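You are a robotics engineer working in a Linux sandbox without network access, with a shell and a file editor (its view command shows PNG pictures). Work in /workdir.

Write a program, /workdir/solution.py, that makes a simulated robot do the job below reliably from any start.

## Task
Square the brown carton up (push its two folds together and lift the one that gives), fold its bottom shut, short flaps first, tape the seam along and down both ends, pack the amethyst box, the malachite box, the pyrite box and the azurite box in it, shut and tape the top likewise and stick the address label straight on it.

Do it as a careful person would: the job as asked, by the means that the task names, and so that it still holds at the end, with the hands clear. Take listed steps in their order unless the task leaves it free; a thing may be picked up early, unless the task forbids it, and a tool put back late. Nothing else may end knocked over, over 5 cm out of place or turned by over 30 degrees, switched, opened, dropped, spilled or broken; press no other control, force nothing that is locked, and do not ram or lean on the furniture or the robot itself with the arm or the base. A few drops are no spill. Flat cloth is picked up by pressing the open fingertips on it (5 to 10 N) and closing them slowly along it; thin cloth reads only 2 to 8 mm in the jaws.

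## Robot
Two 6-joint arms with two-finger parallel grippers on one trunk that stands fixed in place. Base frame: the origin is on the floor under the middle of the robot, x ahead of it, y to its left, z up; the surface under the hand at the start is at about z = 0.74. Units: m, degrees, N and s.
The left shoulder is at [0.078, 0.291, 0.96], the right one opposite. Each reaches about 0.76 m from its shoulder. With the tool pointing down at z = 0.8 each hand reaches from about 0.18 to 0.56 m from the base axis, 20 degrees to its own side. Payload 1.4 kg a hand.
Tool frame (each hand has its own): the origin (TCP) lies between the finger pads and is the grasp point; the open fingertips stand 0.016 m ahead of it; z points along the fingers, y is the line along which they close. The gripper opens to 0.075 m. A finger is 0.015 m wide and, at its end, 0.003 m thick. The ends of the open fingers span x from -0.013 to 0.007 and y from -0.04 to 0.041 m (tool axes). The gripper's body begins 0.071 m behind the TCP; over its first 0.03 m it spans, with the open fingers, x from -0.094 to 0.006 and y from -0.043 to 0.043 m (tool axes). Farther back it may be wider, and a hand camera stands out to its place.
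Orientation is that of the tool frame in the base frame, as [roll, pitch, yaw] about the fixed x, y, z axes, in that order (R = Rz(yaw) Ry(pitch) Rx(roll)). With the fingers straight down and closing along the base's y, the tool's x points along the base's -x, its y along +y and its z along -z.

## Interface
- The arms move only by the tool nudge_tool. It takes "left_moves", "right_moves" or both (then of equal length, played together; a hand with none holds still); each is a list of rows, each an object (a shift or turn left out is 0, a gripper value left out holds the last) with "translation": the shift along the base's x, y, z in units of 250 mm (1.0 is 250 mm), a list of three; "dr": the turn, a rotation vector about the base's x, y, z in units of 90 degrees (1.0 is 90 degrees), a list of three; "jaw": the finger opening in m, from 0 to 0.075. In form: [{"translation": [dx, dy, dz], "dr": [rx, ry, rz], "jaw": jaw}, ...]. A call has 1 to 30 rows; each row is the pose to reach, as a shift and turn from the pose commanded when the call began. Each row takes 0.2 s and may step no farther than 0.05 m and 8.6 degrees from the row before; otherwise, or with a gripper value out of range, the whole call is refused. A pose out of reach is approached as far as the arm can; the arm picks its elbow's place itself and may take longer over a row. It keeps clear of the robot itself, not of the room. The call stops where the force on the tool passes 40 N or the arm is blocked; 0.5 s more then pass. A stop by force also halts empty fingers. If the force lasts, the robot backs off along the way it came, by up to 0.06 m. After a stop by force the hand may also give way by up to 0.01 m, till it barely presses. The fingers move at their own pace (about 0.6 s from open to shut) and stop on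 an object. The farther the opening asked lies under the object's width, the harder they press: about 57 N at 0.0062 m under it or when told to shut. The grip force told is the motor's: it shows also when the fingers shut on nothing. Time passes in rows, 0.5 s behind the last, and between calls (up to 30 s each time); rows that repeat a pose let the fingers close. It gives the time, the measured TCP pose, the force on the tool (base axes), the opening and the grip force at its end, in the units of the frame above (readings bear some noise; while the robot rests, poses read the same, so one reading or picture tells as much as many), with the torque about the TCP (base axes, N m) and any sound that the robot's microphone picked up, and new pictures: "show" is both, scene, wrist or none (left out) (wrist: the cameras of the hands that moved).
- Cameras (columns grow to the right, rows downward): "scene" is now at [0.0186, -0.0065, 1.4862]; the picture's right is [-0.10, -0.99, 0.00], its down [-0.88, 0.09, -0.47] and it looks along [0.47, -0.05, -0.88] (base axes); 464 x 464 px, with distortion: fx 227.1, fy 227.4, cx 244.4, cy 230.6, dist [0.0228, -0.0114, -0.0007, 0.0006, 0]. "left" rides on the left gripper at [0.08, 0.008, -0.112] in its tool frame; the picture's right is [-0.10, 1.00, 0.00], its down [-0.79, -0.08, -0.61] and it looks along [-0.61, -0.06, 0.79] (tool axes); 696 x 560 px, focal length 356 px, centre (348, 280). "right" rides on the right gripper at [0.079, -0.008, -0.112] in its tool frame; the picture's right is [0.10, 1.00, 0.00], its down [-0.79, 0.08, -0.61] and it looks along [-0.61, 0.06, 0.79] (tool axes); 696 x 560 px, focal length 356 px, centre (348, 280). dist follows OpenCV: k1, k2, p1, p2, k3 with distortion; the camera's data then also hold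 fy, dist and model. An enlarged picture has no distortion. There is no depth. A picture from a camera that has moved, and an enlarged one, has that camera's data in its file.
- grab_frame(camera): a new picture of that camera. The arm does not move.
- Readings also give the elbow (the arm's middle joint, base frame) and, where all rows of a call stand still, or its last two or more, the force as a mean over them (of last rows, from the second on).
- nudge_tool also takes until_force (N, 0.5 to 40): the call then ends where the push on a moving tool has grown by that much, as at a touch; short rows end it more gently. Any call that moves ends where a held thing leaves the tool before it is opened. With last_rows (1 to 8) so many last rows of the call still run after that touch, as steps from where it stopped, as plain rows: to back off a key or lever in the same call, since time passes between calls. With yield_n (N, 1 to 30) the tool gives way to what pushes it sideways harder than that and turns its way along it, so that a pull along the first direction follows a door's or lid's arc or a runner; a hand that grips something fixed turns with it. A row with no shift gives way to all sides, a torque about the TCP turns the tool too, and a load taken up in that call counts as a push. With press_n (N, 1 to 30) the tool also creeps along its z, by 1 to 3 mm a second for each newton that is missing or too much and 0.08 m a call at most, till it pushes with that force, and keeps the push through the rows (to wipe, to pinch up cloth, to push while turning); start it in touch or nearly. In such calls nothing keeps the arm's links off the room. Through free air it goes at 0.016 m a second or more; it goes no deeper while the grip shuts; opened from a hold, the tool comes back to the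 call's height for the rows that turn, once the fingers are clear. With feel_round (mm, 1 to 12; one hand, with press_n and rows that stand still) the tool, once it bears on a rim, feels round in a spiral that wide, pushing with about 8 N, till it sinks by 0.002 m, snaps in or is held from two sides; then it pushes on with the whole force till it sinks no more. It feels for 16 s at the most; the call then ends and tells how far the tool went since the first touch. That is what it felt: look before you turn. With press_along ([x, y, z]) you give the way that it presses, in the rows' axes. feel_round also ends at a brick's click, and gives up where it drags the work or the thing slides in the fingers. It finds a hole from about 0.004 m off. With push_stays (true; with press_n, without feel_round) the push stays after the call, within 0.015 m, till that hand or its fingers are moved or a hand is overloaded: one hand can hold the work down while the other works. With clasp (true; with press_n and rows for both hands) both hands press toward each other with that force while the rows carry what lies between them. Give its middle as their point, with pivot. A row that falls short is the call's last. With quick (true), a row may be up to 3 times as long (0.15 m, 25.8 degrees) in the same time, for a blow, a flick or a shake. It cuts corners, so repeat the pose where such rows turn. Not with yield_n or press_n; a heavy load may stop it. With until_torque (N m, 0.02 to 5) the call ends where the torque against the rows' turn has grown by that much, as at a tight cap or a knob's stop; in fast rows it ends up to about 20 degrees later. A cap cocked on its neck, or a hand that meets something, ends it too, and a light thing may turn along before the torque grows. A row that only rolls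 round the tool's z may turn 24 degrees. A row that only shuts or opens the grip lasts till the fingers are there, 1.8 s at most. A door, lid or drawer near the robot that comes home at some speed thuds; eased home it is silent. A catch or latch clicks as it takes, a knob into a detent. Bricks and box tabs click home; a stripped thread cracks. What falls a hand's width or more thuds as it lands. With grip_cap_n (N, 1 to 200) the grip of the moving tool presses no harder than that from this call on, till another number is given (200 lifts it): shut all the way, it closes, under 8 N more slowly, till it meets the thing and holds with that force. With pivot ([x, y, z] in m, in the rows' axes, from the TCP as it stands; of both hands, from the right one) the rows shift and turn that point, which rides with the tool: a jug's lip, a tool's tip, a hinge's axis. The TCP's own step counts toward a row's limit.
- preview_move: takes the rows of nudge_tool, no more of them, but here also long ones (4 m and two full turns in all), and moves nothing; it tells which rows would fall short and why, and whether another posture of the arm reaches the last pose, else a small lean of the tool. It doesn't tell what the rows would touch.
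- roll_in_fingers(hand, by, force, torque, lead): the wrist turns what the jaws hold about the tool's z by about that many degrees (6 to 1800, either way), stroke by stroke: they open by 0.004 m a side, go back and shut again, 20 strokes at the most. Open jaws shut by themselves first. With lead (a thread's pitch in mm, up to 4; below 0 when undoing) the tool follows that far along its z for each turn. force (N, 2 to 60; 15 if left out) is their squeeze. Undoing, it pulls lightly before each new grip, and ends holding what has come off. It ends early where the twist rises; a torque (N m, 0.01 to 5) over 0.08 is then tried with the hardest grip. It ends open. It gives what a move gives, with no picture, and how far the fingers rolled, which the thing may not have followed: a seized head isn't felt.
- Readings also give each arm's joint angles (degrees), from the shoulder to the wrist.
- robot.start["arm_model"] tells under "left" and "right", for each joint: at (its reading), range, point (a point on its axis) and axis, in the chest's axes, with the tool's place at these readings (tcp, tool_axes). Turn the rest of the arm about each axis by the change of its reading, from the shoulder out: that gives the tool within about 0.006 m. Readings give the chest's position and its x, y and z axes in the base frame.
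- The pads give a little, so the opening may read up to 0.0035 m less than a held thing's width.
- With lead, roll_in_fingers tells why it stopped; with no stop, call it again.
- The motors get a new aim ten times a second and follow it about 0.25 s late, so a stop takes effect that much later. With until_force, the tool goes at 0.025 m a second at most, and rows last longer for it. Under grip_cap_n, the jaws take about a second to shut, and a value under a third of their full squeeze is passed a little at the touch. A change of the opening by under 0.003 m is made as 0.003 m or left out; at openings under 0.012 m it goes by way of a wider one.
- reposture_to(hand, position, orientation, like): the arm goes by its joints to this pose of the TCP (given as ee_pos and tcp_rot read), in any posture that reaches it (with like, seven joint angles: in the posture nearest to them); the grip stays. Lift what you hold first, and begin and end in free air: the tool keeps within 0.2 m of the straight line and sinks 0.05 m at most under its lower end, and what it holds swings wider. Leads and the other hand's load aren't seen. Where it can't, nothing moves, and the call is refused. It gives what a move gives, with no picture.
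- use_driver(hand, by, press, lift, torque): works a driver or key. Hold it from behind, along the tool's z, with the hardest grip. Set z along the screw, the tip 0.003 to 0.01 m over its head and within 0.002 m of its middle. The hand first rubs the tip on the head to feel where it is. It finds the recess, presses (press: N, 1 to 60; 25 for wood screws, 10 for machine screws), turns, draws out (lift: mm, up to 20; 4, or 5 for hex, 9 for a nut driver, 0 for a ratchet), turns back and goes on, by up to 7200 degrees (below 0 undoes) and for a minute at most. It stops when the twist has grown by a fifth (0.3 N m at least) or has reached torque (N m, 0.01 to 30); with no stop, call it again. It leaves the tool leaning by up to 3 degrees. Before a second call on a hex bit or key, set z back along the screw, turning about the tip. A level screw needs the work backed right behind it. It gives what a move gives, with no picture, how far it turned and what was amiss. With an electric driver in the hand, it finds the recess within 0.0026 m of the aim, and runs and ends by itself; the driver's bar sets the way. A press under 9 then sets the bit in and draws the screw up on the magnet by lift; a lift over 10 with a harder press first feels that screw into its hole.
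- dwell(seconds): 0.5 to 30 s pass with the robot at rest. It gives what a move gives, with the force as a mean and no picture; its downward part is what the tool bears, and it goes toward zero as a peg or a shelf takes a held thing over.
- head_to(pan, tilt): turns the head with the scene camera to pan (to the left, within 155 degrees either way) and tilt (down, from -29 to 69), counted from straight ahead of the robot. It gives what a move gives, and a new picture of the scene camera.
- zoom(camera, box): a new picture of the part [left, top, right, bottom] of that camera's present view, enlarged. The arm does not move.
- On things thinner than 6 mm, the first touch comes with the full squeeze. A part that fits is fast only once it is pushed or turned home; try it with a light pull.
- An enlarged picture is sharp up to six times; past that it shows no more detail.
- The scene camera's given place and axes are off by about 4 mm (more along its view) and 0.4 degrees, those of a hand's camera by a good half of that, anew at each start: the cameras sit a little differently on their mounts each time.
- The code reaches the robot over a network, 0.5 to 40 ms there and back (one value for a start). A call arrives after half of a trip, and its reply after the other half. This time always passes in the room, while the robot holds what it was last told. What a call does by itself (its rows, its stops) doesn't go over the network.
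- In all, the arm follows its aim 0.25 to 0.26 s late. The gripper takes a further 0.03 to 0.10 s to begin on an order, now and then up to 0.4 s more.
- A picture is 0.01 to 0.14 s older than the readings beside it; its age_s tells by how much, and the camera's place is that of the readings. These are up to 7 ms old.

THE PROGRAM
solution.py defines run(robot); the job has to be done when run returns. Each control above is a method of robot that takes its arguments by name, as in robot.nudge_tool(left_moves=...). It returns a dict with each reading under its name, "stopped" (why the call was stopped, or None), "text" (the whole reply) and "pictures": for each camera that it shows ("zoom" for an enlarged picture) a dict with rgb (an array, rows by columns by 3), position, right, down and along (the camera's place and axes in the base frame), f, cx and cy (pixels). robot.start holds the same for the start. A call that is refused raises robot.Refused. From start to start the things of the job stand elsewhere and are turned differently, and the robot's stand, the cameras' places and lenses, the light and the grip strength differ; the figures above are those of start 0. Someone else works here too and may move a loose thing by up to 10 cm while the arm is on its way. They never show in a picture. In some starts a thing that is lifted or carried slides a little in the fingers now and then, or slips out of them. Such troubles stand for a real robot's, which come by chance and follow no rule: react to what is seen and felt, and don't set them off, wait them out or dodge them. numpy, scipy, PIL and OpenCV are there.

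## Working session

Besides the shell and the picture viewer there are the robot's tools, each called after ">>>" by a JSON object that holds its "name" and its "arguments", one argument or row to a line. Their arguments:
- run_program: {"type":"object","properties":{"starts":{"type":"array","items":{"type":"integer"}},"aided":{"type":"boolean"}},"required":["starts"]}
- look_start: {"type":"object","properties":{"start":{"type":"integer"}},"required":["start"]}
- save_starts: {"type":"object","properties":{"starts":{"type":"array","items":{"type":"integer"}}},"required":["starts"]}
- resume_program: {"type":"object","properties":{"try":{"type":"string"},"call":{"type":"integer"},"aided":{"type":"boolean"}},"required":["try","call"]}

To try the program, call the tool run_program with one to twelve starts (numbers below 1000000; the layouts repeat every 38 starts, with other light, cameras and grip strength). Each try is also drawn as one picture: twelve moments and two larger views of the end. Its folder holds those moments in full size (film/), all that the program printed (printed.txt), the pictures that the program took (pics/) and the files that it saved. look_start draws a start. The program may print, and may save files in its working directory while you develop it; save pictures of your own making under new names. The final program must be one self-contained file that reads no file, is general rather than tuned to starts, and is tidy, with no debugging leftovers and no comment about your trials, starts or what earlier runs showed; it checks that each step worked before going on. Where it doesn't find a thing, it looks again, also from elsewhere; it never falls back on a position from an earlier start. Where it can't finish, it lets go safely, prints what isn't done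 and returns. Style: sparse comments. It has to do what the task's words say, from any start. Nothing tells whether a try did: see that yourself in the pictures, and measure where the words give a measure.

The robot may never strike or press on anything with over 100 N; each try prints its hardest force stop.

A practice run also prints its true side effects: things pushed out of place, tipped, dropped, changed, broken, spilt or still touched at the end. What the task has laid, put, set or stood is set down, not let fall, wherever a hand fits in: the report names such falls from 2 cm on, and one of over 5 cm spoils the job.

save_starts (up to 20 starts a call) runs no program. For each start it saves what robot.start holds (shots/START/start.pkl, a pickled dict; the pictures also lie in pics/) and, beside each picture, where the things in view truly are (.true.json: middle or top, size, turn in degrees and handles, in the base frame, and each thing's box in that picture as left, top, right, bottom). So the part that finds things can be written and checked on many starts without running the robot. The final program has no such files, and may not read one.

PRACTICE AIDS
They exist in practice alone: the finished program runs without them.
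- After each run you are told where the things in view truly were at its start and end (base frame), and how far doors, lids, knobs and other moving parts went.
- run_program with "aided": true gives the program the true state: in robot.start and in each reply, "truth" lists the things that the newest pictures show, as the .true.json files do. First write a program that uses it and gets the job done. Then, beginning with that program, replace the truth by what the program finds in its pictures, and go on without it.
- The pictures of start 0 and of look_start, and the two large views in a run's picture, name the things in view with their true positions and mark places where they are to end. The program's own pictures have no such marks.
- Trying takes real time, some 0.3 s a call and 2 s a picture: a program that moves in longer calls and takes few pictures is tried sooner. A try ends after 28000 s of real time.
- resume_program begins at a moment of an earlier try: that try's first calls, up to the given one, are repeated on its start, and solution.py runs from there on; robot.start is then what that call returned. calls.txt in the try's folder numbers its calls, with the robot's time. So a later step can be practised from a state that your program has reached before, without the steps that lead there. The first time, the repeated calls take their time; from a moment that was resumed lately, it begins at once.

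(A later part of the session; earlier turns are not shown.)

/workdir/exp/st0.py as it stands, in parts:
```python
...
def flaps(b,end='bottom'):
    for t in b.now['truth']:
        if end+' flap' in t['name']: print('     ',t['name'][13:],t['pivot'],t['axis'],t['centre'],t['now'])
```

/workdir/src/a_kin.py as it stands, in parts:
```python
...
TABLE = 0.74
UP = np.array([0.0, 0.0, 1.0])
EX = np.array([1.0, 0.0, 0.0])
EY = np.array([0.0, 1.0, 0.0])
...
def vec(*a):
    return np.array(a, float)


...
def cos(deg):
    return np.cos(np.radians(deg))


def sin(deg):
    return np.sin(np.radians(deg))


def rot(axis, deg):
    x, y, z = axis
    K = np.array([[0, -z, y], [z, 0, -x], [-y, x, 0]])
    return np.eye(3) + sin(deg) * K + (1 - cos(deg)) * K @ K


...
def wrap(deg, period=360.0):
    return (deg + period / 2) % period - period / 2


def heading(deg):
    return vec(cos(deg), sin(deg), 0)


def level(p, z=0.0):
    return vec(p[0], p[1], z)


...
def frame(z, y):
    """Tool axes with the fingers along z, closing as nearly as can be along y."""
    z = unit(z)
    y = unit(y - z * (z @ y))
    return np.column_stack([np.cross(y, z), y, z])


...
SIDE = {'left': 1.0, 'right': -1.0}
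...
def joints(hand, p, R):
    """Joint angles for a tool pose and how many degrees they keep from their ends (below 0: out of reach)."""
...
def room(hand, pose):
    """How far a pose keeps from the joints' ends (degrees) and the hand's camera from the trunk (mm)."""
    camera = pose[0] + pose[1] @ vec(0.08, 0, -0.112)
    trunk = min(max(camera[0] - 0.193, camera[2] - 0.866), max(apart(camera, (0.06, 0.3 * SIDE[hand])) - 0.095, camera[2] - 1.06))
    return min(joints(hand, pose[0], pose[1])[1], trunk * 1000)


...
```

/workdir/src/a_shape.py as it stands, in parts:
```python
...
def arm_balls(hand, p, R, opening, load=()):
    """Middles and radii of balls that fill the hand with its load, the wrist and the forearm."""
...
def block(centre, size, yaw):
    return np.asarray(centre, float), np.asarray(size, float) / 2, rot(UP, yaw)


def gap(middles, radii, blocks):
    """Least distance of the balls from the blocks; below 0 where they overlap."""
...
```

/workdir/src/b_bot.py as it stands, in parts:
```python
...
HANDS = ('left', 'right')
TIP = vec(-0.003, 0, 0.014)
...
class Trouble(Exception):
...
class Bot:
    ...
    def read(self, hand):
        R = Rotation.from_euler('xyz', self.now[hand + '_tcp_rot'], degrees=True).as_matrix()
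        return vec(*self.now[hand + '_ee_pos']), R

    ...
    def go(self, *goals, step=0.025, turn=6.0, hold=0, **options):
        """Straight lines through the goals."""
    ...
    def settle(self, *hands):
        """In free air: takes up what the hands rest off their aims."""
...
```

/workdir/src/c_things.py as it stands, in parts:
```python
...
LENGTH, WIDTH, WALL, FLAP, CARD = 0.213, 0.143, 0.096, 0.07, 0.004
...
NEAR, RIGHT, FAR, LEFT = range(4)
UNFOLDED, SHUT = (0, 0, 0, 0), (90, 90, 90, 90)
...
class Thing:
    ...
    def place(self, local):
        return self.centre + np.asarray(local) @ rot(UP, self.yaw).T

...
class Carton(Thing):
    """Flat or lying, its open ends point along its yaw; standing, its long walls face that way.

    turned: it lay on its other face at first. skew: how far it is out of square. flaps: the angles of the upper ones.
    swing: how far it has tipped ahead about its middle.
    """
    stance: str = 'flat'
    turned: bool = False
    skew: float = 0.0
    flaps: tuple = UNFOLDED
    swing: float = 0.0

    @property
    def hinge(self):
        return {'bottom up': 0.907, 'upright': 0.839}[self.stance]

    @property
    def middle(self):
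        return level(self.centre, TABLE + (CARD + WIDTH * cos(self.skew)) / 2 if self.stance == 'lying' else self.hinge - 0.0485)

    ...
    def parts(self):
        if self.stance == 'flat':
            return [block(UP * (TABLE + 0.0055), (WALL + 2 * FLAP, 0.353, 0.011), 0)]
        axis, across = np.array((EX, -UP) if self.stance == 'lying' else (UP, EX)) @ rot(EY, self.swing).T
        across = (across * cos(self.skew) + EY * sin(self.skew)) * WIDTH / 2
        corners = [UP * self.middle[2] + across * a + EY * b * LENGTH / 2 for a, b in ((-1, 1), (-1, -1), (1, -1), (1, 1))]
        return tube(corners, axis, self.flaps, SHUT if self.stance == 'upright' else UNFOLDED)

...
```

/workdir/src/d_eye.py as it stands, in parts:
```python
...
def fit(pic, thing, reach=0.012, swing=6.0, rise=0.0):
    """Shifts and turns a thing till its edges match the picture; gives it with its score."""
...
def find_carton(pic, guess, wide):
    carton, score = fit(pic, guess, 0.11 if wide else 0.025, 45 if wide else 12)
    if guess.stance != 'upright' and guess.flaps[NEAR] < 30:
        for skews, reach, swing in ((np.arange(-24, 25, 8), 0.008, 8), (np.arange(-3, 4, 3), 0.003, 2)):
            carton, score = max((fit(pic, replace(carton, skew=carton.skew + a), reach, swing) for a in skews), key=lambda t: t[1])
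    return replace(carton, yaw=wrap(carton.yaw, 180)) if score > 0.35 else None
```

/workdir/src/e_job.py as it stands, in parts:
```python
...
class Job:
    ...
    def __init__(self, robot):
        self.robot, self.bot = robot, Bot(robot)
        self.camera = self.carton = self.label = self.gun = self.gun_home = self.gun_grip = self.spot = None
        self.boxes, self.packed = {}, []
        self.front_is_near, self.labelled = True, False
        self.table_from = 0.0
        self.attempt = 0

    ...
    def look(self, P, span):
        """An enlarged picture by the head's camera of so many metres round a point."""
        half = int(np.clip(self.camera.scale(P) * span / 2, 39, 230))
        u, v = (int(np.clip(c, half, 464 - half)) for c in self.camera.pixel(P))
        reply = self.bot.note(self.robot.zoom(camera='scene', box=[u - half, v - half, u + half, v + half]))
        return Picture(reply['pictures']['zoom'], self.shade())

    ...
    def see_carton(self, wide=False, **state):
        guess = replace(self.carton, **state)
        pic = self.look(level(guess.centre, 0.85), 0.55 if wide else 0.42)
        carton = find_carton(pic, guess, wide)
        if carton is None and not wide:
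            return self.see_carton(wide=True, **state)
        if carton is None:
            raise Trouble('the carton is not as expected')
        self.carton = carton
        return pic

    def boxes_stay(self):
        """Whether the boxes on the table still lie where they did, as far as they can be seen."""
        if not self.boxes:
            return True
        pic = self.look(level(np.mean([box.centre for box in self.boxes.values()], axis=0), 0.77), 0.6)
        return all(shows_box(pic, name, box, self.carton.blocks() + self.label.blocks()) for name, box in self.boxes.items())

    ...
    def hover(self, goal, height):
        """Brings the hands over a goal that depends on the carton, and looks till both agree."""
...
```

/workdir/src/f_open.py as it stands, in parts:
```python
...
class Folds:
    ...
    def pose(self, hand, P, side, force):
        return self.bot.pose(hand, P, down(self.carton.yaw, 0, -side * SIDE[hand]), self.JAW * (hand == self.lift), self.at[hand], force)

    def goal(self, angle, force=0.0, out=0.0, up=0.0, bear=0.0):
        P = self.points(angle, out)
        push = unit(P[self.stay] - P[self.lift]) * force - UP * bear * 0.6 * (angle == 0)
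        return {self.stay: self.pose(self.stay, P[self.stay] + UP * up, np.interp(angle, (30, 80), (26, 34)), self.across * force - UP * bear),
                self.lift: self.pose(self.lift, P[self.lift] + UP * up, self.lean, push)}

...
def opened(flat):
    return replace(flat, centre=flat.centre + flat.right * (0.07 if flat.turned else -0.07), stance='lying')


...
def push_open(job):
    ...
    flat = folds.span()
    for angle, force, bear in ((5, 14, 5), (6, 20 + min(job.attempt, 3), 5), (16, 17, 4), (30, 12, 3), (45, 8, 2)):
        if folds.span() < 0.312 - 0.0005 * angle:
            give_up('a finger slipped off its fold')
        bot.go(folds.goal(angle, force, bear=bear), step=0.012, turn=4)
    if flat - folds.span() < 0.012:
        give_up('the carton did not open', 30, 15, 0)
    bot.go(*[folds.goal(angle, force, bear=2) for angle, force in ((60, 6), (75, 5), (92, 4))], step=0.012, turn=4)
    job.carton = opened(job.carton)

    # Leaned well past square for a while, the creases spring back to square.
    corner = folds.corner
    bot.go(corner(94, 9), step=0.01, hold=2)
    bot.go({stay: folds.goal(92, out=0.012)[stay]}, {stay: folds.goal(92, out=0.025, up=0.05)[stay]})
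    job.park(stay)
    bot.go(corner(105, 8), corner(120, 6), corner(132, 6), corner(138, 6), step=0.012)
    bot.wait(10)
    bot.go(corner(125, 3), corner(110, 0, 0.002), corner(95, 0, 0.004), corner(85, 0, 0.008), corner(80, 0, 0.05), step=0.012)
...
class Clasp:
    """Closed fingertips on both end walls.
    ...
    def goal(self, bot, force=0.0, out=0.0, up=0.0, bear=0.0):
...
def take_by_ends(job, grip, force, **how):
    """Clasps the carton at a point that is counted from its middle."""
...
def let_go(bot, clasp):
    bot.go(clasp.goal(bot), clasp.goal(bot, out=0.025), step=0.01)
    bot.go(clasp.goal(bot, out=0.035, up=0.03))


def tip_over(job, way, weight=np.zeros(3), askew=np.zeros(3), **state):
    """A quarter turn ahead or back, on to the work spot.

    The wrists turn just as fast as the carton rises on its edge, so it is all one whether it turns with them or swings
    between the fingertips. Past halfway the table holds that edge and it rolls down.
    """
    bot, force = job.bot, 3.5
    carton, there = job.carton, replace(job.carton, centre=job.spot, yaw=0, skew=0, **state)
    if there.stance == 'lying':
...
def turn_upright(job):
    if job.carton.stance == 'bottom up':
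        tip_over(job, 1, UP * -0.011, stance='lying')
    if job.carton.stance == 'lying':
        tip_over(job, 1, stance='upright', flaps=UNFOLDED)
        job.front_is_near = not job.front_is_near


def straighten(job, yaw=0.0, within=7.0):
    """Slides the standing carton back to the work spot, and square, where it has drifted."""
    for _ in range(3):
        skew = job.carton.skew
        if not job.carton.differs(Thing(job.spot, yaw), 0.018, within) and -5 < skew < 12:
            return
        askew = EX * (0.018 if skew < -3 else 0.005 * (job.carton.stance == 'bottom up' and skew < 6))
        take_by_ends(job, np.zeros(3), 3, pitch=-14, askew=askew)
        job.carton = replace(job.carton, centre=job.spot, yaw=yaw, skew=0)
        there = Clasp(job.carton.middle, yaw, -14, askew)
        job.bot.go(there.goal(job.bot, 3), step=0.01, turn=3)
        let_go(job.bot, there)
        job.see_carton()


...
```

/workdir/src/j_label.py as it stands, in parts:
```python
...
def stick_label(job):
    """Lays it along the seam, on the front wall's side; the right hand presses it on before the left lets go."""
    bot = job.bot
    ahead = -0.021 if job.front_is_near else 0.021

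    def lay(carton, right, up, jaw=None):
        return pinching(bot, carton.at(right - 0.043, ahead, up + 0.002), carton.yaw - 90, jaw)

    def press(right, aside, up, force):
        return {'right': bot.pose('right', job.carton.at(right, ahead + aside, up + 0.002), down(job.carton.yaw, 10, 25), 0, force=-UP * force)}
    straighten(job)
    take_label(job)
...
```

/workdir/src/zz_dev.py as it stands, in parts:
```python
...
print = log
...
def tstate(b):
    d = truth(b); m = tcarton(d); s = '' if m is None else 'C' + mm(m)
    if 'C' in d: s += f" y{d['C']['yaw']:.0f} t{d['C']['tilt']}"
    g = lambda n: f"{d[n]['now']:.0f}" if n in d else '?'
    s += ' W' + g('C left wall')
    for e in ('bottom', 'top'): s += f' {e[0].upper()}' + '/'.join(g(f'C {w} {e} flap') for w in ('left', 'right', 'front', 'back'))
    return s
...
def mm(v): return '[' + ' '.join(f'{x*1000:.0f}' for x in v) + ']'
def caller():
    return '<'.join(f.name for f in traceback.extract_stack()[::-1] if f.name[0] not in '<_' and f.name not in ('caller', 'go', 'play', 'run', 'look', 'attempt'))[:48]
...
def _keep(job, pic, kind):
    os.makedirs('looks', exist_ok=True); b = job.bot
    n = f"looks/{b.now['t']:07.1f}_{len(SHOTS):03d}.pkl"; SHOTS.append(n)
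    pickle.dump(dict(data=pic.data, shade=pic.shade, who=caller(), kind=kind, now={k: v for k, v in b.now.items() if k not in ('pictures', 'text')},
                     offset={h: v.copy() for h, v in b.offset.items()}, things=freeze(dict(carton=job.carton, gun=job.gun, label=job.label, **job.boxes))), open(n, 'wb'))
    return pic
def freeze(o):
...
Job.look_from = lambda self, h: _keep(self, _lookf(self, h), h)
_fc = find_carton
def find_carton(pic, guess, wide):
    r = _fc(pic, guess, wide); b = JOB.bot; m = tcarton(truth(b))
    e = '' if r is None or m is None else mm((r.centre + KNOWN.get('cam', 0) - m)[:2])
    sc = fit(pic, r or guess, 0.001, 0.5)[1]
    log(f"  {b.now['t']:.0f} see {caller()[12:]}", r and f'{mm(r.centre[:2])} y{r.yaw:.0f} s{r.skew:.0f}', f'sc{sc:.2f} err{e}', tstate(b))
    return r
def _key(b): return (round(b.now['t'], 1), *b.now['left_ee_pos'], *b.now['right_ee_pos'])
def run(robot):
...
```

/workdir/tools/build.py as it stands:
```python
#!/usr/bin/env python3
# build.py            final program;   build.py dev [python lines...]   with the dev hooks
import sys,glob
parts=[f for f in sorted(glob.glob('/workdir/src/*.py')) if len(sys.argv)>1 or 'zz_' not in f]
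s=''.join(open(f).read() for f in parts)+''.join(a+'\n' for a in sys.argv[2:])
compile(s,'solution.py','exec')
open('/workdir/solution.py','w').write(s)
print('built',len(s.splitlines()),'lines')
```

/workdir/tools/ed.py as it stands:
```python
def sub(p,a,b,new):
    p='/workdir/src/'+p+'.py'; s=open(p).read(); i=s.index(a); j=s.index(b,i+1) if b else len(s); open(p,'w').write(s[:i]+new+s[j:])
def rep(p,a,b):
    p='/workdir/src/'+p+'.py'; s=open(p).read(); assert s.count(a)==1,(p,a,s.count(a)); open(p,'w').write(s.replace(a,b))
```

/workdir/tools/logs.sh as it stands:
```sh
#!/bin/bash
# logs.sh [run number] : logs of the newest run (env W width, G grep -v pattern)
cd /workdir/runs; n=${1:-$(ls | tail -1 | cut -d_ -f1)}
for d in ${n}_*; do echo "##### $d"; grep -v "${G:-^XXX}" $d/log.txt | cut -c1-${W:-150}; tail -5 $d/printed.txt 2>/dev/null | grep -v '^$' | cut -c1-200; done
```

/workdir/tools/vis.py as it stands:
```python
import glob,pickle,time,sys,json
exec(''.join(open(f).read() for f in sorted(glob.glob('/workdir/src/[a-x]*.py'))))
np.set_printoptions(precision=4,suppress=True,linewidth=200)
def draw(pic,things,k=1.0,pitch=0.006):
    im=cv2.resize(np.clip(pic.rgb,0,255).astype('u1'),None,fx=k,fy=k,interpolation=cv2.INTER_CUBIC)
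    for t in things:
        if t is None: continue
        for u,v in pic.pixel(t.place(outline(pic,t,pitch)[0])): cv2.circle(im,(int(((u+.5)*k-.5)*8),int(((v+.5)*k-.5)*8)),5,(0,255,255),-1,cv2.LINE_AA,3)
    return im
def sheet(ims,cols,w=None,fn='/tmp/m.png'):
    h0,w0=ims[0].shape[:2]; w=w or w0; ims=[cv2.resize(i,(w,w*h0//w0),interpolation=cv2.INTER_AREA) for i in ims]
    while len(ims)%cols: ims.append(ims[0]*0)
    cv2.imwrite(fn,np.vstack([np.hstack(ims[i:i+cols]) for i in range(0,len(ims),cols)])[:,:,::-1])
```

```bash
cd /workdir && W=135 G='see_carton<hover\|offsets\|^==' tools/logs.sh 086 | cut -c1-150; for s in 1 7 12 4; do echo "-- $s"; grep "tip_over" runs/086_start$s/moves.txt | grep -v "^[0-9]* travel\|settle" | sed 's/ w0//g; s/tip_over<stand_up<DO//; s/ B.*//' | cut -c1-130 | tail -18 | awk 'NR%2==1'; done
```

```text
##### 086_start1
  cam [5 2] flat [456 -143] 7 False spot [370 -80] edge 0.25 gun [516 -537] 3
  146 see see_carton<square_up<DO [399 -110] y3 s-3 sc0.55 err[50 3] C[354 -112 814] y-87 t0 W? B?/-0/0/0 T?/?/?/?
   tip -39 57 C[402 -108 814] y-87 t0 W92 B0/-0/0/0 T0/-0/?/?
  172 see see_carton<tip_over<stand_up<DO None sc0.29 err C[425 -79 813] y-84 t180 W90 B-0/0/0/? T0/0/0/1
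  172 see see_carton<see_carton<tip_over<stand None sc0.31 err C[425 -79 813] y-84 t180 W90 B-0/0/0/? T0/0/0/1
  TROUBLE the carton is not as expected
FAILED Trouble('the carton is not as expected')
C[425 -79 813] y-84 t180 W90 B-0/0/0/? T0/0/0/1
##### 086_start12
  cam [0 -2] flat [373 -174] 21 False spot [370 -110] edge 0.2 gun [518 -420] 35
  168 see see_carton<square_up<DO [342 -124] y7 s-3 sc0.62 err[-2 -4] C[344 -122 814] y-83 t0 W? B?/-0/0/0 T?/-0/?/?
   !! reach take_by_ends<tip_over<stand_up<DO left -21 [ 50.  12. 148. -28.  99.  42.]
  TROUBLE a move ended early: left hand out of reach, approached as far as the arm can
FAILED Trouble('a move ended early: left hand out of reach, approached as far as the arm can')
C[344 -122 814] y-83 t0 W92 B0/-0/0/0 T0/-0/?/?
##### 086_start20
  cam [-4 -2] flat [442 -155] 0 False spot [370 -90] edge 0.26 gun [593 -474] -7
  TROUBLE a move ended early: stopped in row 5 (left hand): the held thing left the tool; the commanded pose is now the measured one
  192 see see_carton<square_up<DO [391 -183] y0 s-5 sc0.56 err[-1 -7] C[388 -178 814] y-89 t0 W? B?/-0/0/0 T?/-0/?/?
   tip -39 57 C[388 -180 814] y-89 t0 W90 B0/-0/0/0 T0/-0/?/?
  219 see see_carton<tip_over<stand_up<DO [379 -90] y-0 s0 sc0.51 err[1 -4] C[374 -89 859] y-90 t90 W90 B0/-0/0/0 T0/-0/?/?
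  258 see see_carton<fold_shut<DO [380 -93] y-0 s0 sc0.48 err  y-90 t90 W? B?/99/0/? T?/-0/?/?
   pinch 4.5 [Pinch(hand='left', near=1.0, slant=5, flip=1), Pinch(hand='right', near=-1.0, slant=20, flip=1)]
  303 see see_carton<fold_shut<DO [378 -93] y-0 s0 sc0.51 err  y-90 t90 W? B?/99/41/? T?/-0/?/?
end 303.4  y-90 t90 W? B?/99/41/? T?/-0/?/?
##### 086_start4
  cam [3 -4] flat [425 -104] 0 False spot [370 -70] edge 0.29 gun [458 -404] 11
  123 see see_carton<square_up<DO [395 -63] y-10 s-8 sc0.53 err  y-100 t0 W? B?/-0/?/? T?/?/?/?
   tip -39 57 C[401 -58 814] y-100 t0 W92 B0/-0/0/0 T0/-0/?/?
  149 see see_carton<tip_over<stand_up<DO [379 -70] y2 s-3 sc0.51 err[2 -3] C[380 -70 859] y-89 t90 W88 B0/-0/0/0 T0/-0/?/?
  188 see see_carton<fold_shut<DO [378 -70] y1 s0 sc0.45 err  y-88 t90 W? B?/100/0/? T?/-0/?/?
   pinch 6.7 [Pinch(hand='left', near=1.0, slant=5, flip=1), Pinch(hand='right', near=-1.0, slant=20, flip=1)]
  235 see see_carton<fold_shut<DO [383 -75] y2 s-3 sc0.50 err  y-88 t90 W? B?/100/43/? T?/-0/?/?
end 234.6  y-88 t90 W? B?/100/43/? T?/-0/?/?
##### 086_start7
  cam [1 5] flat [458 -144] 13 True spot [350 -140] edge 0.29 gun [479 -500] 35
   !! reach take_box<move_box<clear_boxes<come_to_folds<push right -1 [ 20.  80.  26.  42.  61. -38.]
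   !! reach settle<take_box<move_box<clear_boxes<come_to_fol right -1 [ 20.  80.  26.  42.  61. -38.]
   !! reach grip<take_box<move_box<clear_boxes<come_to_folds right -1 [ 20.  80.  26.  42.  61. -38.]
   !! reach take_box<move_box<clear_boxes<come_to_folds<push right 1 [ 20.  78.  29.  41.  61. -38.]
  219 see see_carton<square_up<DO [351 -142] y-3 s0 sc0.59 err[-2 -3] C[354 -134 814] y87 t0 W92 B0/?/?/0 T0/?/0/0
   tip 21 60 C[355 -134 814] y87 t0 W92 B0/0/?/0 T0/0/?/0
  246 see see_carton<tip_over<stand_up<DO None sc0.21 err C[327 -132 814] y93 t0 W87 B0/0/?/0 T0/0/?/0
  246 see see_carton<see_carton<tip_over<stand None sc0.22 err C[327 -132 814] y93 t0 W87 B0/0/?/0 T0/0/?/0
  TROUBLE the carton is not as expected
FAILED Trouble('the carton is not as expected')
C[327 -132 814] y93 t0 W87 B0/0/?/0 T0/0/?/0
##### 086_start8
  cam [-8 -3] flat [470 -224] -39 False spot [370 -70] edge 0.27 gun [571 -428] 33
  170 see see_carton<square_up<DO [397 -97] y-5 s-3 sc0.58 err  y-95 t0 W? B?/-0/?/0 T?/-0/?/?
   tip -39 57 C[392 -98 814] y-95 t0 W93 B0/-0/0/0 T1/-0/?/?
  196 see see_carton<tip_over<stand_up<DO None sc0.23 err C[470 -75 859] y-91 t90 W91 B0/-0/0/0 T1/-0/1/?
  196 see see_carton<see_carton<tip_over<stand [479 -74] y-1 s0 sc0.54 err[1 -2] C[470 -75 859] y-91 t90 W91 B0/-0/0/0 T1/-0/1/?
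  213 see see_carton<straighten<stand_up<DO [376 -72] y-1 s0 sc0.56 err[-0 -1] C[369 -74 859] y-91 t90 W91 B0/-0/0/0 T1/-0/?/?
  252 see see_carton<fold_shut<DO [371 -69] y0 s0 sc0.41 err  y-90 t88 W? B?/99/0/? T?/1/?/?
  265 see see_carton<straighten<fold_long_flap [374 -68] y0 s3 sc0.42 err[-1 -0] C[367 -70 857] y-89 t88 W92 B100/99/0/0 T0/?/-2/?
  274 see see_carton<straighten<fold_long_flap [369 -67] y3 s0 sc0.41 err[-3 -0] C[364 -70 857] y-88 t88 W92 B100/99/0/0 T0/?/-2/?
   pinch 4.9 [Pinch(hand='left', near=1.0, slant=10, flip=1), Pinch(hand='right', near=-1.0, slant=20, flip=1)]
  320 see see_carton<fold_shut<DO [366 -70] y1 s0 sc0.37 err  y-90 t88 W? B?/98/?/? T?/1/?/?
end 320.0  y-90 t88 W? B?/98/?/? T?/1/?/?
-- 1
154 take_by_ends<tip_over<stand_up l[370 21 815] e[-0 -0 1] r[385 -242 826] e[1 -0 2]  C[402 -110 814] y-87 t0 W92
157  l[359 1 833] e[-6 14 -19] r[371 -215 846] e[2 -9 -6]  C[392 -104 831] y-88 t8 W92
159  l[344 10 863] e[-6 13 -16] r[358 -208 878] e[3 -9 -3]  C[376 -98 859] y-88 t25 W92
161  l[328 16 888] e[-6 9 -10] r[343 -201 898] e[3 -10 -4]  C[358 -92 877] y-90 t46 W94
163  l[313 24 902] e[-4 8 -8] r[325 -195 909] e[1 -10 -5]  C[322 -86 876] y-91 t103 W95
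165  l[304 28 897] e[-5 7 -2] r[318 -192 901] e[0 -10 -2]  C[312 -82 874] y-91 t108 W94
167  l[331 31 894] e[-7 10 -1] r[343 -191 897] e[-4 -10 -1]  C[334 -82 876] y-91 t115 W92
169  l[361 30 887] e[-3 9 1] r[372 -192 886] e[-2 -12 0]  C[361 -82 874] y-91 t126 W93
171 let_go< l[374 55 872] e[-2 -2 -4] r[387 -216 878] e[0 1 2]  C[425 -79 813] y-84 t180 W90
-- 7
227 take_by_ends<tip_over<stand_up l[389 -12 821] e[1 1 0] r[371 -279 813] e[0 -3 2]  C[354 -134 814] y87 t0 W92
230  l[393 -29 842] e[4 17 -11] r[376 -255 830] e[-1 -12 -11]  C[360 -134 830] y87 t7 W92
233  l[397 -28 873] e[2 18 -12] r[388 -254 861] e[0 -12 -12]  C[368 -133 854] y88 t20 W92
235  l[402 -27 895] e[2 19 -15] r[401 -253 886] e[2 -12 -11]  C[379 -132 870] y89 t31 W92
236  l[408 -26 908] e[3 19 -17] r[410 -252 900] e[2 -13 -10]  C[389 -132 878] y89 t39 W92
238  l[414 -26 907] e[9 17 -4] r[416 -252 894] e[5 -13 -5]  C[397 -132 874] y89 t39 W88
240  l[382 -25 891] e[6 17 -15] r[384 -250 886] e[2 -11 -10]  C[363 -130 864] y89 t28 W87
242  l[354 -25 880] e[5 18 -16] r[355 -250 878] e[1 -10 -8]  C[333 -128 857] y89 t22 W87
245 let_go< l[338 -4 876] e[-1 -1 -3] r[346 -275 876] e[-3 2 -3]  C[327 -132 814] y93 t0 W87
-- 12
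176 take_by_ends<tip_over<stand_up l[303 9 843] e[0 0 0] r[338 -261 838] e[0 0 0]  C[344 -122 814] y-83 t0 W92
-- 4
130 take_by_ends<tip_over<stand_up l[396 76 813] e[-2 -2 -1] r[353 -181 824] e[2 1 1]  C[400 -57 814] y-100 t0 W92
134  l[384 54 836] e[3 12 -10] r[345 -163 844] e[-8 -10 -12]  C[392 -60 830] y-99 t8 W91
136  l[364 51 867] e[3 13 -8] r[337 -169 874] e[-5 -9 -9]  C[376 -62 855] y-97 t23 W91
138  l[343 48 889] e[2 12 -7] r[327 -174 896] e[-4 -10 -7]  C[356 -65 872] y-94 t38 W91
140  l[321 44 901] e[1 12 -7] r[317 -179 908] e[-4 -10 -6]  C[336 -68 880] y-91 t54 W91
142  l[310 43 897] e[0 11 -2] r[315 -181 902] e[-3 -9 -1]  C[322 -70 875] y-89 t69 W89
144  l[337 43 892] e[-1 12 -4] r[343 -181 893] e[-4 -9 -5]  C[347 -70 869] y-89 t80 W88
146  l[363 42 882] e[-1 12 -5] r[371 -181 882] e[-3 -10 -5]  C[371 -70 859] y-89 t90 W88
148 let_go< l[377 67 872] e[1 0 -4] r[384 -207 876] e[-3 -0 -1]  C[380 -70 859] y-89 t90 W88
```

```bash
cd /workdir && cat > /tmp/pt.py <<'E'
exec(open('/workdir/tools/vis.py').read())
TRUNK=block((0.0,0,0.5),(0.34,1.0,0.69),0)
def poses(h,c,yaw,spot,zend,slant,flip,rho):
    s=SIDE[h]; z=EX*sin(slant)-EY*s*cos(slant); R0=frame(z,UP*flip); g=vec(-0.0965,rho*s,0.0715)
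    m0=vec(*c,0.8135); m1=vec(*spot,zend); out=[]
    R=rot(UP,yaw)@R0; P=m0+rot(UP,yaw)@g; out.append((P-R[:,2]*0.045-R@TIP,R))
    for a in (0,22,45,68,90):
        t=a/90; T=rot(UP,yaw*(1-t))@rot(EY,a); m=m0+(m1-m0)*t
        m[2]=TABLE+(zend-TABLE)*sin(a)+0.0735*cos(a)+0.01*(0<a<90)
        R=T@R0; out.append((m+T@g-R@TIP,R))
    out.append((out[-1][0]-out[-1][1][:,2]*0.04,out[-1][1]))
    return out
def marg(h,ps):
    r=min(room(h,p) for p in ps)
    if r<0: return r
    return min(r,1000*min(gap(*arm_balls(h,p[0],p[1],0.03),[TRUNK]) for p in ps[:3]))
for spot in ((0.37,-0.07),(0.35,-0.14),(0.44,-0.02)):
  for c in ((0.34,-0.12),(0.38,-0.1),(0.40,-0.06),(0.40,-0.18),(0.43,-0.1),(0.46,-0.05)):
    line=''
    for yaw in (-12,0,12):
        b=max((min(marg(h,poses(h,c,yaw,spot,z,sl,f,rho)) for z in (0.8585,0.79)),h[0],sl,f,rho) for h in HANDS for sl in range(30,91,10) for f in (1,-1) for rho in (0,0.03,0.06))
        line+=f' | {b[0]:.0f} {b[1]} {b[2]} {b[3]} {b[4]}'
    print(spot,c,line)
E
python3 /tmp/pt.py
```

```text
(0.37, -0.07) (0.34, -0.12)  | -18 l 60 1 0 | -5 l 60 1 0 | -2 l 60 1 0.06
(0.37, -0.07) (0.38, -0.1)  | -23 l 60 1 0 | -9 l 60 1 0 | -1 l 60 1 0.03
(0.37, -0.07) (0.4, -0.06)  | -11 r 80 -1 0 | -17 l 60 1 0 | -5 l 60 1 0
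(0.37, -0.07) (0.4, -0.18)  | -5 l 60 1 0 | -4 l 60 1 0.06 | -0 l 40 1 0.03
(0.37, -0.07) (0.43, -0.1)  | -17 l 30 -1 0 | -8 l 60 1 0 | -1 l 60 1 0.03
(0.37, -0.07) (0.46, -0.05)  | -10 r 80 -1 0 | -16 l 60 1 0 | -5 l 60 1 0
(0.35, -0.14) (0.34, -0.12)  | -25 l 60 1 0.03 | -12 l 60 1 0.03 | -2 l 60 1 0.06
(0.35, -0.14) (0.38, -0.1)  | -28 l 30 -1 0 | -15 l 60 1 0.03 | -3 l 50 1 0
(0.35, -0.14) (0.4, -0.06)  | -11 r 80 -1 0 | -18 r 90 -1 0 | -11 l 50 1 0
(0.35, -0.14) (0.4, -0.18)  | -10 l 50 1 0 | -4 l 60 1 0.06 | -0 l 40 1 0.03
(0.35, -0.14) (0.43, -0.1)  | -19 r 80 -1 0 | -14 l 60 1 0.03 | -2 l 50 1 0
(0.35, -0.14) (0.46, -0.05)  | -5 r 90 -1 0 | -13 r 90 -1 0 | -11 l 50 1 0
(0.44, -0.02) (0.34, -0.12)  | -26 l 50 1 0 | -12 l 50 1 0 | -4 l 50 1 0.03
(0.44, -0.02) (0.38, -0.1)  | -26 l 30 -1 0 | -16 l 50 1 0 | -9 l 50 1 0.03
(0.44, -0.02) (0.4, -0.06)  | -28 l 30 -1 0 | -25 l 50 1 0 | -11 l 50 1 0
(0.44, -0.02) (0.4, -0.18)  | -10 l 30 -1 0 | -5 l 40 1 0 | -0 l 40 1 0.03
(0.44, -0.02) (0.43, -0.1)  | -16 l 30 -1 0 | -14 l 50 1 0 | -8 l 50 1 0.03
(0.44, -0.02) (0.46, -0.05)  | -15 l 30 -1 0 | -22 l 30 -1 0 | -11 l 50 1 0
```

```bash
cd /workdir && cat > /tmp/pt2.py <<'E'
exec(open('/tmp/pt.py').read().split('for spot in')[0])
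def P0(h,c,yaw,a,slant,flip,rho,zm,back=0):
    s=SIDE[h]; z=EX*sin(slant)-EY*s*cos(slant); R0=frame(z,UP*flip); g=vec(-0.0965,rho*s,0.0715)
    T=rot(UP,yaw)@rot(EY,a); R=T@R0
    return vec(*c,zm)+T@g-R@TIP-R[:,2]*back,R
for h,c in (('left',(0.40,-0.1)),('right',(0.40,-0.1))):
  for flip in (1,-1):
    print(h,'flip',flip,'   start yaw -40..40 | mid 45deg | end bottom-up (0.37,-0.07) | end upright')
    for sl in (30,45,60,75,90,105):
        f=lambda cc,a,zm,b: ' '.join(f"{min(room(h,P0(h,cc,y,a,sl,flip,0.03,zm,k)) for k in (0,b)):4.0f}" for y in (-40,-20,0,20,40))
        print(sl,f(c,0,0.8135,0.045),'|',f(c,45,0.885,0),'|',f((0.37,-0.07),90,0.8585,0.03),'|',f((0.37,-0.07),90,0.79,0.03))
print(joints('left',*P0('left',(0.4,-0.1),0,0,60,1,0.03,0.8135))[0],joints('left',*P0('left',(0.37,-0.07),0,90,60,1,0.03,0.8585))[0])
E
python3 /tmp/pt2.py
```

```text
left flip 1    start yaw -40..40 | mid 45deg | end bottom-up (0.37,-0.07) | end upright
30  -14  -35  -35  -15    7 |    9   40   50   50   53 |  -85    8   36   53   46 |  -65   27   36   51   37
45  -27  -42  -27   -4    5 |   22   45   59   65   44 |  -81  -13   36   56   65 |  -56   15   50   62   55
60  -39  -38  -15    8 -113 |   28   48   66   54   32 |  -82  -37   11   30   39 |  -54   -7   30   46   54
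75  -43  -26   -3 -114 -121 |   34   53   54   30  -31 |  -86  -62  -35   -8   10 |  -56  -32   -3   19   27
90  -35  -13    1 -113 -169 |   39   52   29  -26  -92 |  -91  -88  -77  -62  -42 |  -63  -59  -48  -32  -12
105  -22   -1 -114 -119 -210 |   44   34  -18  -85 -140 |  -98 -112 -117 -111  -96 |  -72  -87  -91  -86  -70
left flip -1    start yaw -40..40 | mid 45deg | end bottom-up (0.37,-0.07) | end upright
30    2  -17  -32  -26   -8 |   20   19    0  -12  -25 |  -80   17  -13  -36  -55 |  -68   20  -13  -36  -55
45   -9  -30  -36  -19    2 |   35   18    0  -16  -37 |  -75    7   -6  -30  -52 |  -57   19   -6  -30  -52
60  -22  -41  -31   -8 -132 |   36   16   -3  -25  -54 |  -75  -10   -5  -28  -51 |  -52   14   -5  -28  -51
75  -35  -41  -19 -147 -114 |   31   11  -11  -38  -52 |  -79  -33   -7  -28  -51 |  -52   -5   -7  -28  -51
90  -43  -31   -7 -133 -113 |   26    5  -22  -55  -38 |  -84  -59  -30  -30  -52 |  -55  -29  -10  -30  -52
105  -39  -18 -147 -114 -152 |   20   -5  -38  -53  -80 |  -92  -86  -74  -57  -54 |  -63  -57  -44  -35  -54
right flip 1    start yaw -40..40 | mid 45deg | end bottom-up (0.37,-0.07) | end upright
30  -77 -104  -54 -169 -152 |  -12    4   27   19  -20 |  -36  -11   21   -9  -52 |  -36  -11   21    3  -42
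45  -50 -161  -90  -35 -161 |  -19    3   25   31   13 |  -31   -6   19   -3  -41 |  -31   -6   19   12  -25
60 -176  -81 -149  -61 -170 |  -31   -3   20   44   37 |  -30   -6   15   -2  -31 |  -30   -6   15   14  -19
75 -167 -187 -155 -101  -37 |  -48  -14   13   36   51 |  -31   -9   10   -4  -22 |  -31   -9   11   13   -3
90 -158 -177  -79 -144  -65 |  -58  -29    3   28   50 |  -34  -13   -2  -11  -20 |  -34  -13    5   10    4
105 -148 -168 -186 -160 -102 |  -44  -48  -11   19   42 |  -39  -20  -22  -24  -20 |  -39  -20   -2    3    7
right flip -1    start yaw -40..40 | mid 45deg | end bottom-up (0.37,-0.07) | end upright
30  -41 -102 -105 -184 -167 |   27   26   34  -11  -62 |   38   36   28  -14  -51 |   27   36   28    2  -38
45  -23  -67 -146  -75 -176 |   40   34   38   13  -29 |   55   45   23   -6  -37 |   43   51   38   10  -27
60 -161  -39 -104 -157 -186 |   49   45   42   25   -5 |   38   29   14   -6  -27 |   54   44   30   13   -9
75 -151 -171  -65 -145  -78 |   34   54   49   34    9 |   19   12    3  -10  -23 |   34   28   20   11    1
90 -140 -161  -37  -97 -159 |    8   34   53   42   19 |   -3   -9  -16  -21  -21 |   14   11    8    6    6
105 -126 -152 -170  -58 -158 |  -18   10   37   50   27 |  -31  -29  -28  -23  -13 |  -12  -15  -11   -2    9
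[ 78.0173  48.3943 138.3208 -96.7152 138.0173 -90.    ] [ 36.8008  44.7638  46.5992  69.5589  66.3992 -49.1778]
```

```bash
cd /workdir && cat > /tmp/pt3.py <<'E'
exec(open('/tmp/pt.py').read().split('for spot in')[0])
def P0(h,c,yaw,a,tilt,slant,flip,rho,zm,back=0):
    s=SIDE[h]; z=EX*sin(slant)-EY*s*cos(slant); R0=frame(z,UP*flip); g=vec(-0.0985,rho*s,0.0715)
    T=rot(UP,yaw)@rot(EY,a); R=rot(UP,yaw)@rot(EY,tilt)@R0
    return vec(*c,zm)+T@g-R@TIP-T[:,0]*back,R
def start(h,c,yaw,tilt,sl,f,rho):
    k=Carton(vec(*c,0),yaw,'lying'); parts=[(k.place(cc),hf,rot(UP,yaw)@R) for cc,hf,R in k.parts()]
    parts=[p for p in parts if not(p[0][2]>0.88 and p[0][0]<c[0]-0.04)]
    ps=[P0(h,c,yaw,0,tilt,sl,f,rho,0.8135,b) for b in (0,0.04)]
    r=min(room(h,p) for p in ps)
    return r,1000*min(gap(*arm_balls(h,p[0],p[1],0.03),[TRUNK]) for p in ps),1000*gap(*arm_balls(h,*ps[0],0.03),parts)
for tilt in (20,30,40):
  print('tilt',tilt)
  for sl in (45,55,65):
    print(' slant',sl,' '.join('%s y%d: %.0f/%.0f/%.0f |'%(c,y,*start('left',c,y,tilt,sl,1,0.0)) for c in ((0.34,-0.12),(0.40,-0.06),(0.39,-0.18)) for y in (-10,10)))
for spot in ((0.34,-0.07),(0.37,-0.07),(0.35,-0.14),(0.40,-0.12),(0.44,-0.02)):
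    print(spot,[[round(min(room('left',P0('left',spot,0,90,90,sl,1,0,z,b)) for b in (0,0.035))) for sl in (35,45,55,65)] for z in (0.8585,0.79)])
E
python3 /tmp/pt3.py
```

```text
tilt 20
 slant 45 (0.34, -0.12) y-10: 17/9/21 | (0.34, -0.12) y10: 29/9/21 | (0.4, -0.06) y-10: 8/23/21 | (0.4, -0.06) y10: 25/18/21 | (0.39, -0.18) y-10: 25/18/21 | (0.39, -0.18) y10: 29/14/21 |
 slant 55 (0.34, -0.12) y-10: 29/11/31 | (0.34, -0.12) y10: 26/11/31 | (0.4, -0.06) y-10: 16/21/31 | (0.4, -0.06) y10: 34/19/31 | (0.39, -0.18) y-10: 36/18/31 | (0.39, -0.18) y10: 31/14/31 |
 slant 65 (0.34, -0.12) y-10: 36/13/44 | (0.34, -0.12) y10: 20/13/44 | (0.4, -0.06) y-10: 23/20/44 | (0.4, -0.06) y10: 25/19/44 | (0.39, -0.18) y-10: 42/18/44 | (0.39, -0.18) y10: 24/14/44 |
tilt 30
 slant 45 (0.34, -0.12) y-10: 25/19/23 | (0.34, -0.12) y10: 34/19/23 | (0.4, -0.06) y-10: 14/35/23 | (0.4, -0.06) y10: 34/27/23 | (0.39, -0.18) y-10: 40/31/23 | (0.39, -0.18) y10: 34/22/23 |
 slant 55 (0.34, -0.12) y-10: 32/23/33 | (0.34, -0.12) y10: 34/23/33 | (0.4, -0.06) y-10: 20/35/33 | (0.4, -0.06) y10: 41/28/33 | (0.39, -0.18) y-10: 47/29/33 | (0.39, -0.18) y10: 38/24/33 |
 slant 65 (0.34, -0.12) y-10: 42/25/41 | (0.34, -0.12) y10: 29/25/41 | (0.4, -0.06) y-10: 27/33/41 | (0.4, -0.06) y10: 34/29/41 | (0.39, -0.18) y-10: 49/28/41 | (0.39, -0.18) y10: 32/26/41 |
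tilt 40
 slant 45 (0.34, -0.12) y-10: 28/29/24 | (0.34, -0.12) y10: 39/28/24 | (0.4, -0.06) y-10: 19/45/24 | (0.4, -0.06) y10: 37/37/24 | (0.39, -0.18) y-10: 45/39/24 | (0.39, -0.18) y10: 39/33/24 |
 slant 55 (0.34, -0.12) y-10: 36/29/35 | (0.34, -0.12) y10: 42/29/35 | (0.4, -0.06) y-10: 25/45/35 | (0.4, -0.06) y10: 47/39/35 | (0.39, -0.18) y-10: 53/40/35 | (0.39, -0.18) y10: 47/36/35 |
 slant 65 (0.34, -0.12) y-10: 47/30/38 | (0.34, -0.12) y10: 39/29/38 | (0.4, -0.06) y-10: 33/45/38 | (0.4, -0.06) y10: 44/41/38 | (0.39, -0.18) y-10: 57/41/38 | (0.39, -0.18) y10: 42/39/38 |
(0.34, -0.07) [[46, 38, 20, -11], [46, 53, 38, 22]]
(0.37, -0.07) [[44, 30, -1, -31], [44, 48, 31, 1]]
(0.35, -0.14) [[46, 10, -25, -58], [50, 41, 6, -28]]
(0.4, -0.12) [[18, -15, -47, -79], [45, 14, -18, -49]]
(0.44, -0.02) [[18, -8, -34, -58], [39, 22, -3, -27]]
```

```bash
cd /workdir && grep -n "take_box\|move_box" runs/086_start20/moves.txt | sed 's/ W.*[0-9?] / /' | cut -c1-140 | head -40; grep -l "left the tool\|slipped" runs/*/log.txt runs/*/calls.txt 2>/dev/null | head -20; head -5 runs/086_start20/calls.txt | cut -c1-200
```

```text
8:31 travel<travel<park<take_box<mo r[152 -490 931] e[2 -1 0] w0  C[438 -156 746] y-90 t0 
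9:36 travel<travel<take_box<move_bo l[335 123 818] e[-1 -2 2] w75  C[438 -156 746] y-90 t0 
10:37 settle<take_box<move_box<clear l[335 124 815] e[-1 -1 -1] w75  C[438 -156 746] y-90 t0 
11:40 take_box<move_box<clear_boxes< l[336 134 784] e[0 -1 -0] w75  C[438 -156 746] y-90 t0 
12:41 take_box<move_box<clear_boxes< l[338 137 756] e[-0 -1 -1] w75  C[438 -156 746] y-90 t0 
13:44 grip<take_box<move_box<clear_b l[338 138 755] e[0 0 -2] w62  C[438 -156 746] y-90 t0 
14:46 take_box<move_box<clear_boxes< l[332 135 807] e[0 0 0] w48  C[438 -156 746] y-90 t0 
18:62 travel<travel<park<take_box<mo r[152 -490 932] e[2 -1 1] w0  C[438 -156 746] y-90 t0 
19:68 travel<travel<take_box<move_bo l[332 132 819] e[0 -1 2] w75  C[438 -156 746] y-90 t0 
20:70 take_box<move_box<clear_boxes< l[326 137 787] e[0 0 2] w75  C[438 -156 746] y-90 t0 
21:71 take_box<move_box<clear_boxes< l[327 136 759] e[0 -0 1] w75  C[438 -156 746] y-90 t0 
22:74 grip<take_box<move_box<clear_b l[327 136 758] e[0 -1 0] w62  C[438 -156 746] y-90 t0 
23:75 take_box<move_box<clear_boxes< l[323 138 808] e[-3 2 -5] w62  C[438 -156 746] y-90 t0 
24:76 travel<travel<move_box<clear_b l[293 123 815] e[0 -0 -2] w62  C[438 -156 746] y-90 t0 
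25:78 move_box<clear_boxes<come_to_f l[287 126 759] e[-0 1 2] w62  C[438 -156 746] y-90 t0 
26:80 grip<move_box<clear_boxes<come l[288 125 759] e[1 -0 1] w75  C[438 -156 746] y-90 t0 
27:82 move_box<clear_boxes<come_to_f l[291 124 820] e[-1 1 -2] w75  C[438 -156 746] y-90 t0 
29:88 travel<travel<park<take_box<mo r[152 -490 931] e[2 -1 -0] w0  C[438 -156 746] y-90 t0 
30:93 travel<travel<take_box<move_bo l[583 101 818] e[-1 2 1] w75  C[438 -156 746] y-90 t0 
31:94 settle<take_box<move_box<clear l[586 99 818] e[2 0 1] w75  C[438 -156 746] y-90 t0 
32:96 take_box<move_box<clear_boxes< l[588 85 789] e[2 -1 2] w75  C[438 -156 746] y-90 t0 
33:97 settle<take_box<move_box<clear l[585 86 784] e[-1 -0 -2] w75  C[438 -156 746] y-90 t0 
34:98 take_box<move_box<clear_boxes< l[589 83 759] e[-1 1 0] w75  C[438 -156 746] y-90 t0 
35:101 grip<take_box<move_box<clear_b l[589 82 759] e[-0 1 0] w68  C[438 -156 746] y-90 t0 
36:102 take_box<move_box<clear_boxes< l[577 91 797] e[-6 -1 -15] w65  C[438 -156 746] y-90 t0 
37:107 travel<travel<move_box<clear_b l[357 229 811] e[-5 -0 -6] w65  C[438 -156 746] y-90 t0 
38:109 move_box<clear_boxes<come_to_f l[363 229 760] e[0 -2 4] w66  C[438 -156 746] y-90 t0 
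39:111 grip<move_box<clear_boxes<come l[363 228 754] e[1 -2 -1] w75  C[438 -156 746] y-90 t0 
40:112 move_box<clear_boxes<come_to_f l[360 229 816] e[-1 -0 -6] w75  C[438 -156 746] y-90 t0 
runs/055_start7/log.txt
runs/065_start4/log.txt
runs/086_start20/log.txt
1 4.0 s nudge_tool
2 5.2 s head_to
3 6.0 s nudge_tool
4 6.0 s zoom
5 6.0 s zoom
```

```bash
cd /workdir && python3 - <<'E'
exec(open('tools/ed.py').read())
sub('f_open','def tip_over','def straighten','''def lay_down(job):
    """Tips the standing carton ahead on to its far wall.

    The wrists turn just as fast as it rises on its edge, so it is all one whether it turns with them or swings between
    the fingertips.
    """
    bot, force = job.bot, 3.5
    there = replace(job.carton, centre=job.spot + EX * 0.025, yaw=0, skew=0, stance='lying', turned=False)
    grip = vec(-0.028, 0, -0.007 if job.carton.flaps[NEAR] > 45 else 0.004)
    end = there.middle + rot(EY, 90) @ grip
    edge = level(there.middle - EX * (WALL / 2 + FLAP), TABLE)

    def arc(angle):
        return edge + rot(EY, angle - 90) @ (end - edge)

    def utmost(point, yaw, pitches):
        fine = [p for p in pitches if min(room(h, pose) for h, pose in Clasp(point, yaw, p).goal(bot, out=0.03, up=0.03).items()) > 4]
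        return fine[0] if fine else pitches[-1]
    first = utmost(job.carton.middle + rot(UP, job.carton.yaw) @ grip, job.carton.yaw, np.arange(-39, -10, 3))
    turn = min(57, utmost(end, 0, np.arange(21, 0, -3)) - first)
    start = take_by_ends(job, grip, force, pitch=first)
    job.expect(there)
    print('   tip', first, turn, tstate(bot))
    rise = [Clasp(level(start.point + (arc(46) - start.point) * t, arc(min(turn * t, 42))[2] + 0.01), start.yaw * (1 - t), first + turn * t)
            for t in np.linspace(0, 1, 9)[1:]]
    bot.go(*[clasp.goal(bot, force, bear=0.25) for clasp in rise], step=0.008, turn=4)
    roll = [Clasp(P, 0, first + turn) for P in (arc(46), arc(58), arc(72) - UP * 0.003, end + UP * 0.018, end - vec(0.025, 0, 0.003))]
    for clasp in roll:
        bot.go(clasp.goal(bot, force, bear=-0.5), step=0.008)
    let_go(bot, roll[-1])
    job.recognise()
    if job.carton.stance != 'lying':
        raise Trouble('the carton did not tip over')


def raise_up(job, **state):
    """Stands the lying carton on its far end, holding it by the upper flap at its near end."""
    bot, there = job.bot, replace(job.carton, centre=job.spot, yaw=0, skew=0, **state)
    lead = 22

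    def hold(angle, slant, up=0.0, back=0.0, jaw=None):
        t, start = angle / 90, job.carton.middle
        turn = rot(UP, job.carton.yaw * (1 - t))
        height = TABLE + (there.middle[2] - TABLE) * sin(angle) + (WIDTH + CARD) / 2 * cos(angle) + up
        P = level(start + (there.middle - start) * t, height) + turn @ rot(EY, angle) @ vec(-0.095 - back, -0.01, WIDTH / 2)
        return {'left': bot.pose('left', P, turn @ rot(EY, max(angle, lead)) @ frame(heading(slant - 90), UP), jaw)}
    slant = max(range(30, 51, 5), key=lambda s: min(15 + s / 20, *(room('left', hold(a, s, back=0.045)['left']) for a in (0, 90))))
    job.hover(lambda: hold(0, slant, back=0.055, jaw=0.05), 0.01)
    bot.go(hold(0, slant, 0.004, 0.04))
    bot.settle('left')
    bot.go(hold(0, slant, 0.004), step=0.01)
    bot.settle('left')
    bot.grip('left', 0, rows=7, grip_cap_n=9)
    way = [hold(a, slant, 0.004 + 0.012 * sin(2 * a)) for a in range(5, 86, 5)]
    down_and_off = hold(90, slant, 0.008), hold(90, slant, -0.004), hold(90, slant, -0.004, jaw=0.03), hold(90, slant, back=0.05)
    job.expect(there)
    bot.go(*way[:5], step=0.008, turn=4, hold=2)
    if not 0.0005 < bot.grip('left', 0, grip_cap_n=30) < 0.008:
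        raise Trouble('the flap is not in the fingers')
    bot.go(*way[5:], step=0.008, turn=4)
    bot.go(*down_and_off[:2], step=0.005, hold=1)
    bot.go(down_and_off[2], hold=3)
    bot.go(down_and_off[3], step=0.012)
    job.recognise()
    if job.carton.stance == 'lying':
        raise Trouble('the carton does not stand')


def stand_up(job):
    """A carton that lay with its bottom away from the robot needs two more quarter turns."""
    while job.carton.stance == 'lying' or job.carton.turned:
        if job.carton.stance == 'lying':
            raise_up(job, stance='bottom up')
        else:
            lay_down(job)
    straighten(job)


def turn_upright(job):
    if job.carton.stance == 'bottom up':
        straighten(job)
        lay_down(job)
    if job.carton.stance == 'lying':
        raise_up(job, stance='upright', flaps=UNFOLDED)


''')
rep('f_open',"stance='lying', turned=False)\n","stance='lying', turned=False,\n                    front=-job.carton.front)\n")
rep('f_open',"""    job.front_is_near = not job.front_is_near
    job.carton = replace(job.carton, centre=job.spot, yaw=10)""","""    job.carton = replace(job.carton, centre=job.spot, yaw=10, front=-job.carton.front)""")
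rep('f_open',"    job.carton = opened(job.carton)\n","    job.expect(opened(job.carton))\n")
rep('c_things',"""    swing: how far it has tipped ahead about its middle.
""","""    front: -1 where its front wall is the near or lower one, else 1.
""")
rep('c_things',"    swing: float = 0.0\n","    front: int = -1\n")
rep('c_things',"np.array((EX, -UP) if self.stance == 'lying' else (UP, EX)) @ rot(EY, self.swing).T","(EX, -UP) if self.stance == 'lying' else (UP, EX)")
rep('c_things',"turned: it lay on its other face at first.","turned: its bottom is the far or lower end.")
rep('j_label',"-0.021 if job.front_is_near else 0.021","0.021 * job.carton.front")
rep('e_job',"        self.front_is_near, self.labelled = True, False\n","        self.former, self.labelled = None, False\n")
rep('e_job',"""    def boxes_stay(self):""","""    def expect(self, carton):
        self.former, self.carton = self.carton, carton

    def recognise(self):
        \"\"\"Finds the carton either as it is meant to be by now, or as it was before.\"\"\"
        guesses = [self.carton] + [self.former] * (self.former is not None)
        pic = self.look(level(self.carton.centre, 0.85), 0.55)
        carton, score = fit_carton(pic, self.carton, False)
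        if score < 0.43:
            carton, score = max(((carton, score), *(fit_carton(pic, guess, True) for guess in guesses)), key=lambda t: t[1])
        if score < 0.35:
            raise Trouble('the carton is not as expected')
        self.carton, self.former = carton, None

    def boxes_stay(self):""")
sub('e_job',"        carton = find_carton(pic, guess, wide)","        return pic","""        carton, score = fit_carton(pic, guess, wide)
        if score < 0.35 and not wide:
            return self.see_carton(wide=True, **state)
        if score < 0.35:
            raise Trouble('the carton is not as expected')
        self.carton, self.former = carton, None
""")
rep('d_eye',"def find_carton(","def fit_carton(")
rep('d_eye',"wrap(carton.yaw, 180)) if score > 0.35 else None","wrap(carton.yaw, 180)), score")
s=open('src/zz_dev.py').read()
s=s.replace("_fc = find_carton\ndef find_carton(pic, guess, wide):\n    r = _fc(pic, guess, wide);","_fc = fit_carton\ndef fit_carton(pic, guess, wide):\n    r, sc = _fc(pic, guess, wide);").replace("    sc = fit(pic, r or guess, 0.001, 0.5)[1]\n","").replace("f'{mm(r.centre[:2])} y","f'{r.stance[:2]}{mm(r.centre[:2])} y").replace("tstate(b))\n    return r\n","tstate(b))\n    return r, sc\n").replace("caller()[12:]","caller()[11:].replace('see_carton<', '')[:26]")
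open('src/zz_dev.py','w').write(s)
E
python3 tools/build.py dev 'STEPS=STEPS[:4]+(lay_down,lambda job: raise_up(job,stance="bottom up"),)+STEPS[4:]; LAST=6'
```

```text
built 1999 lines
```

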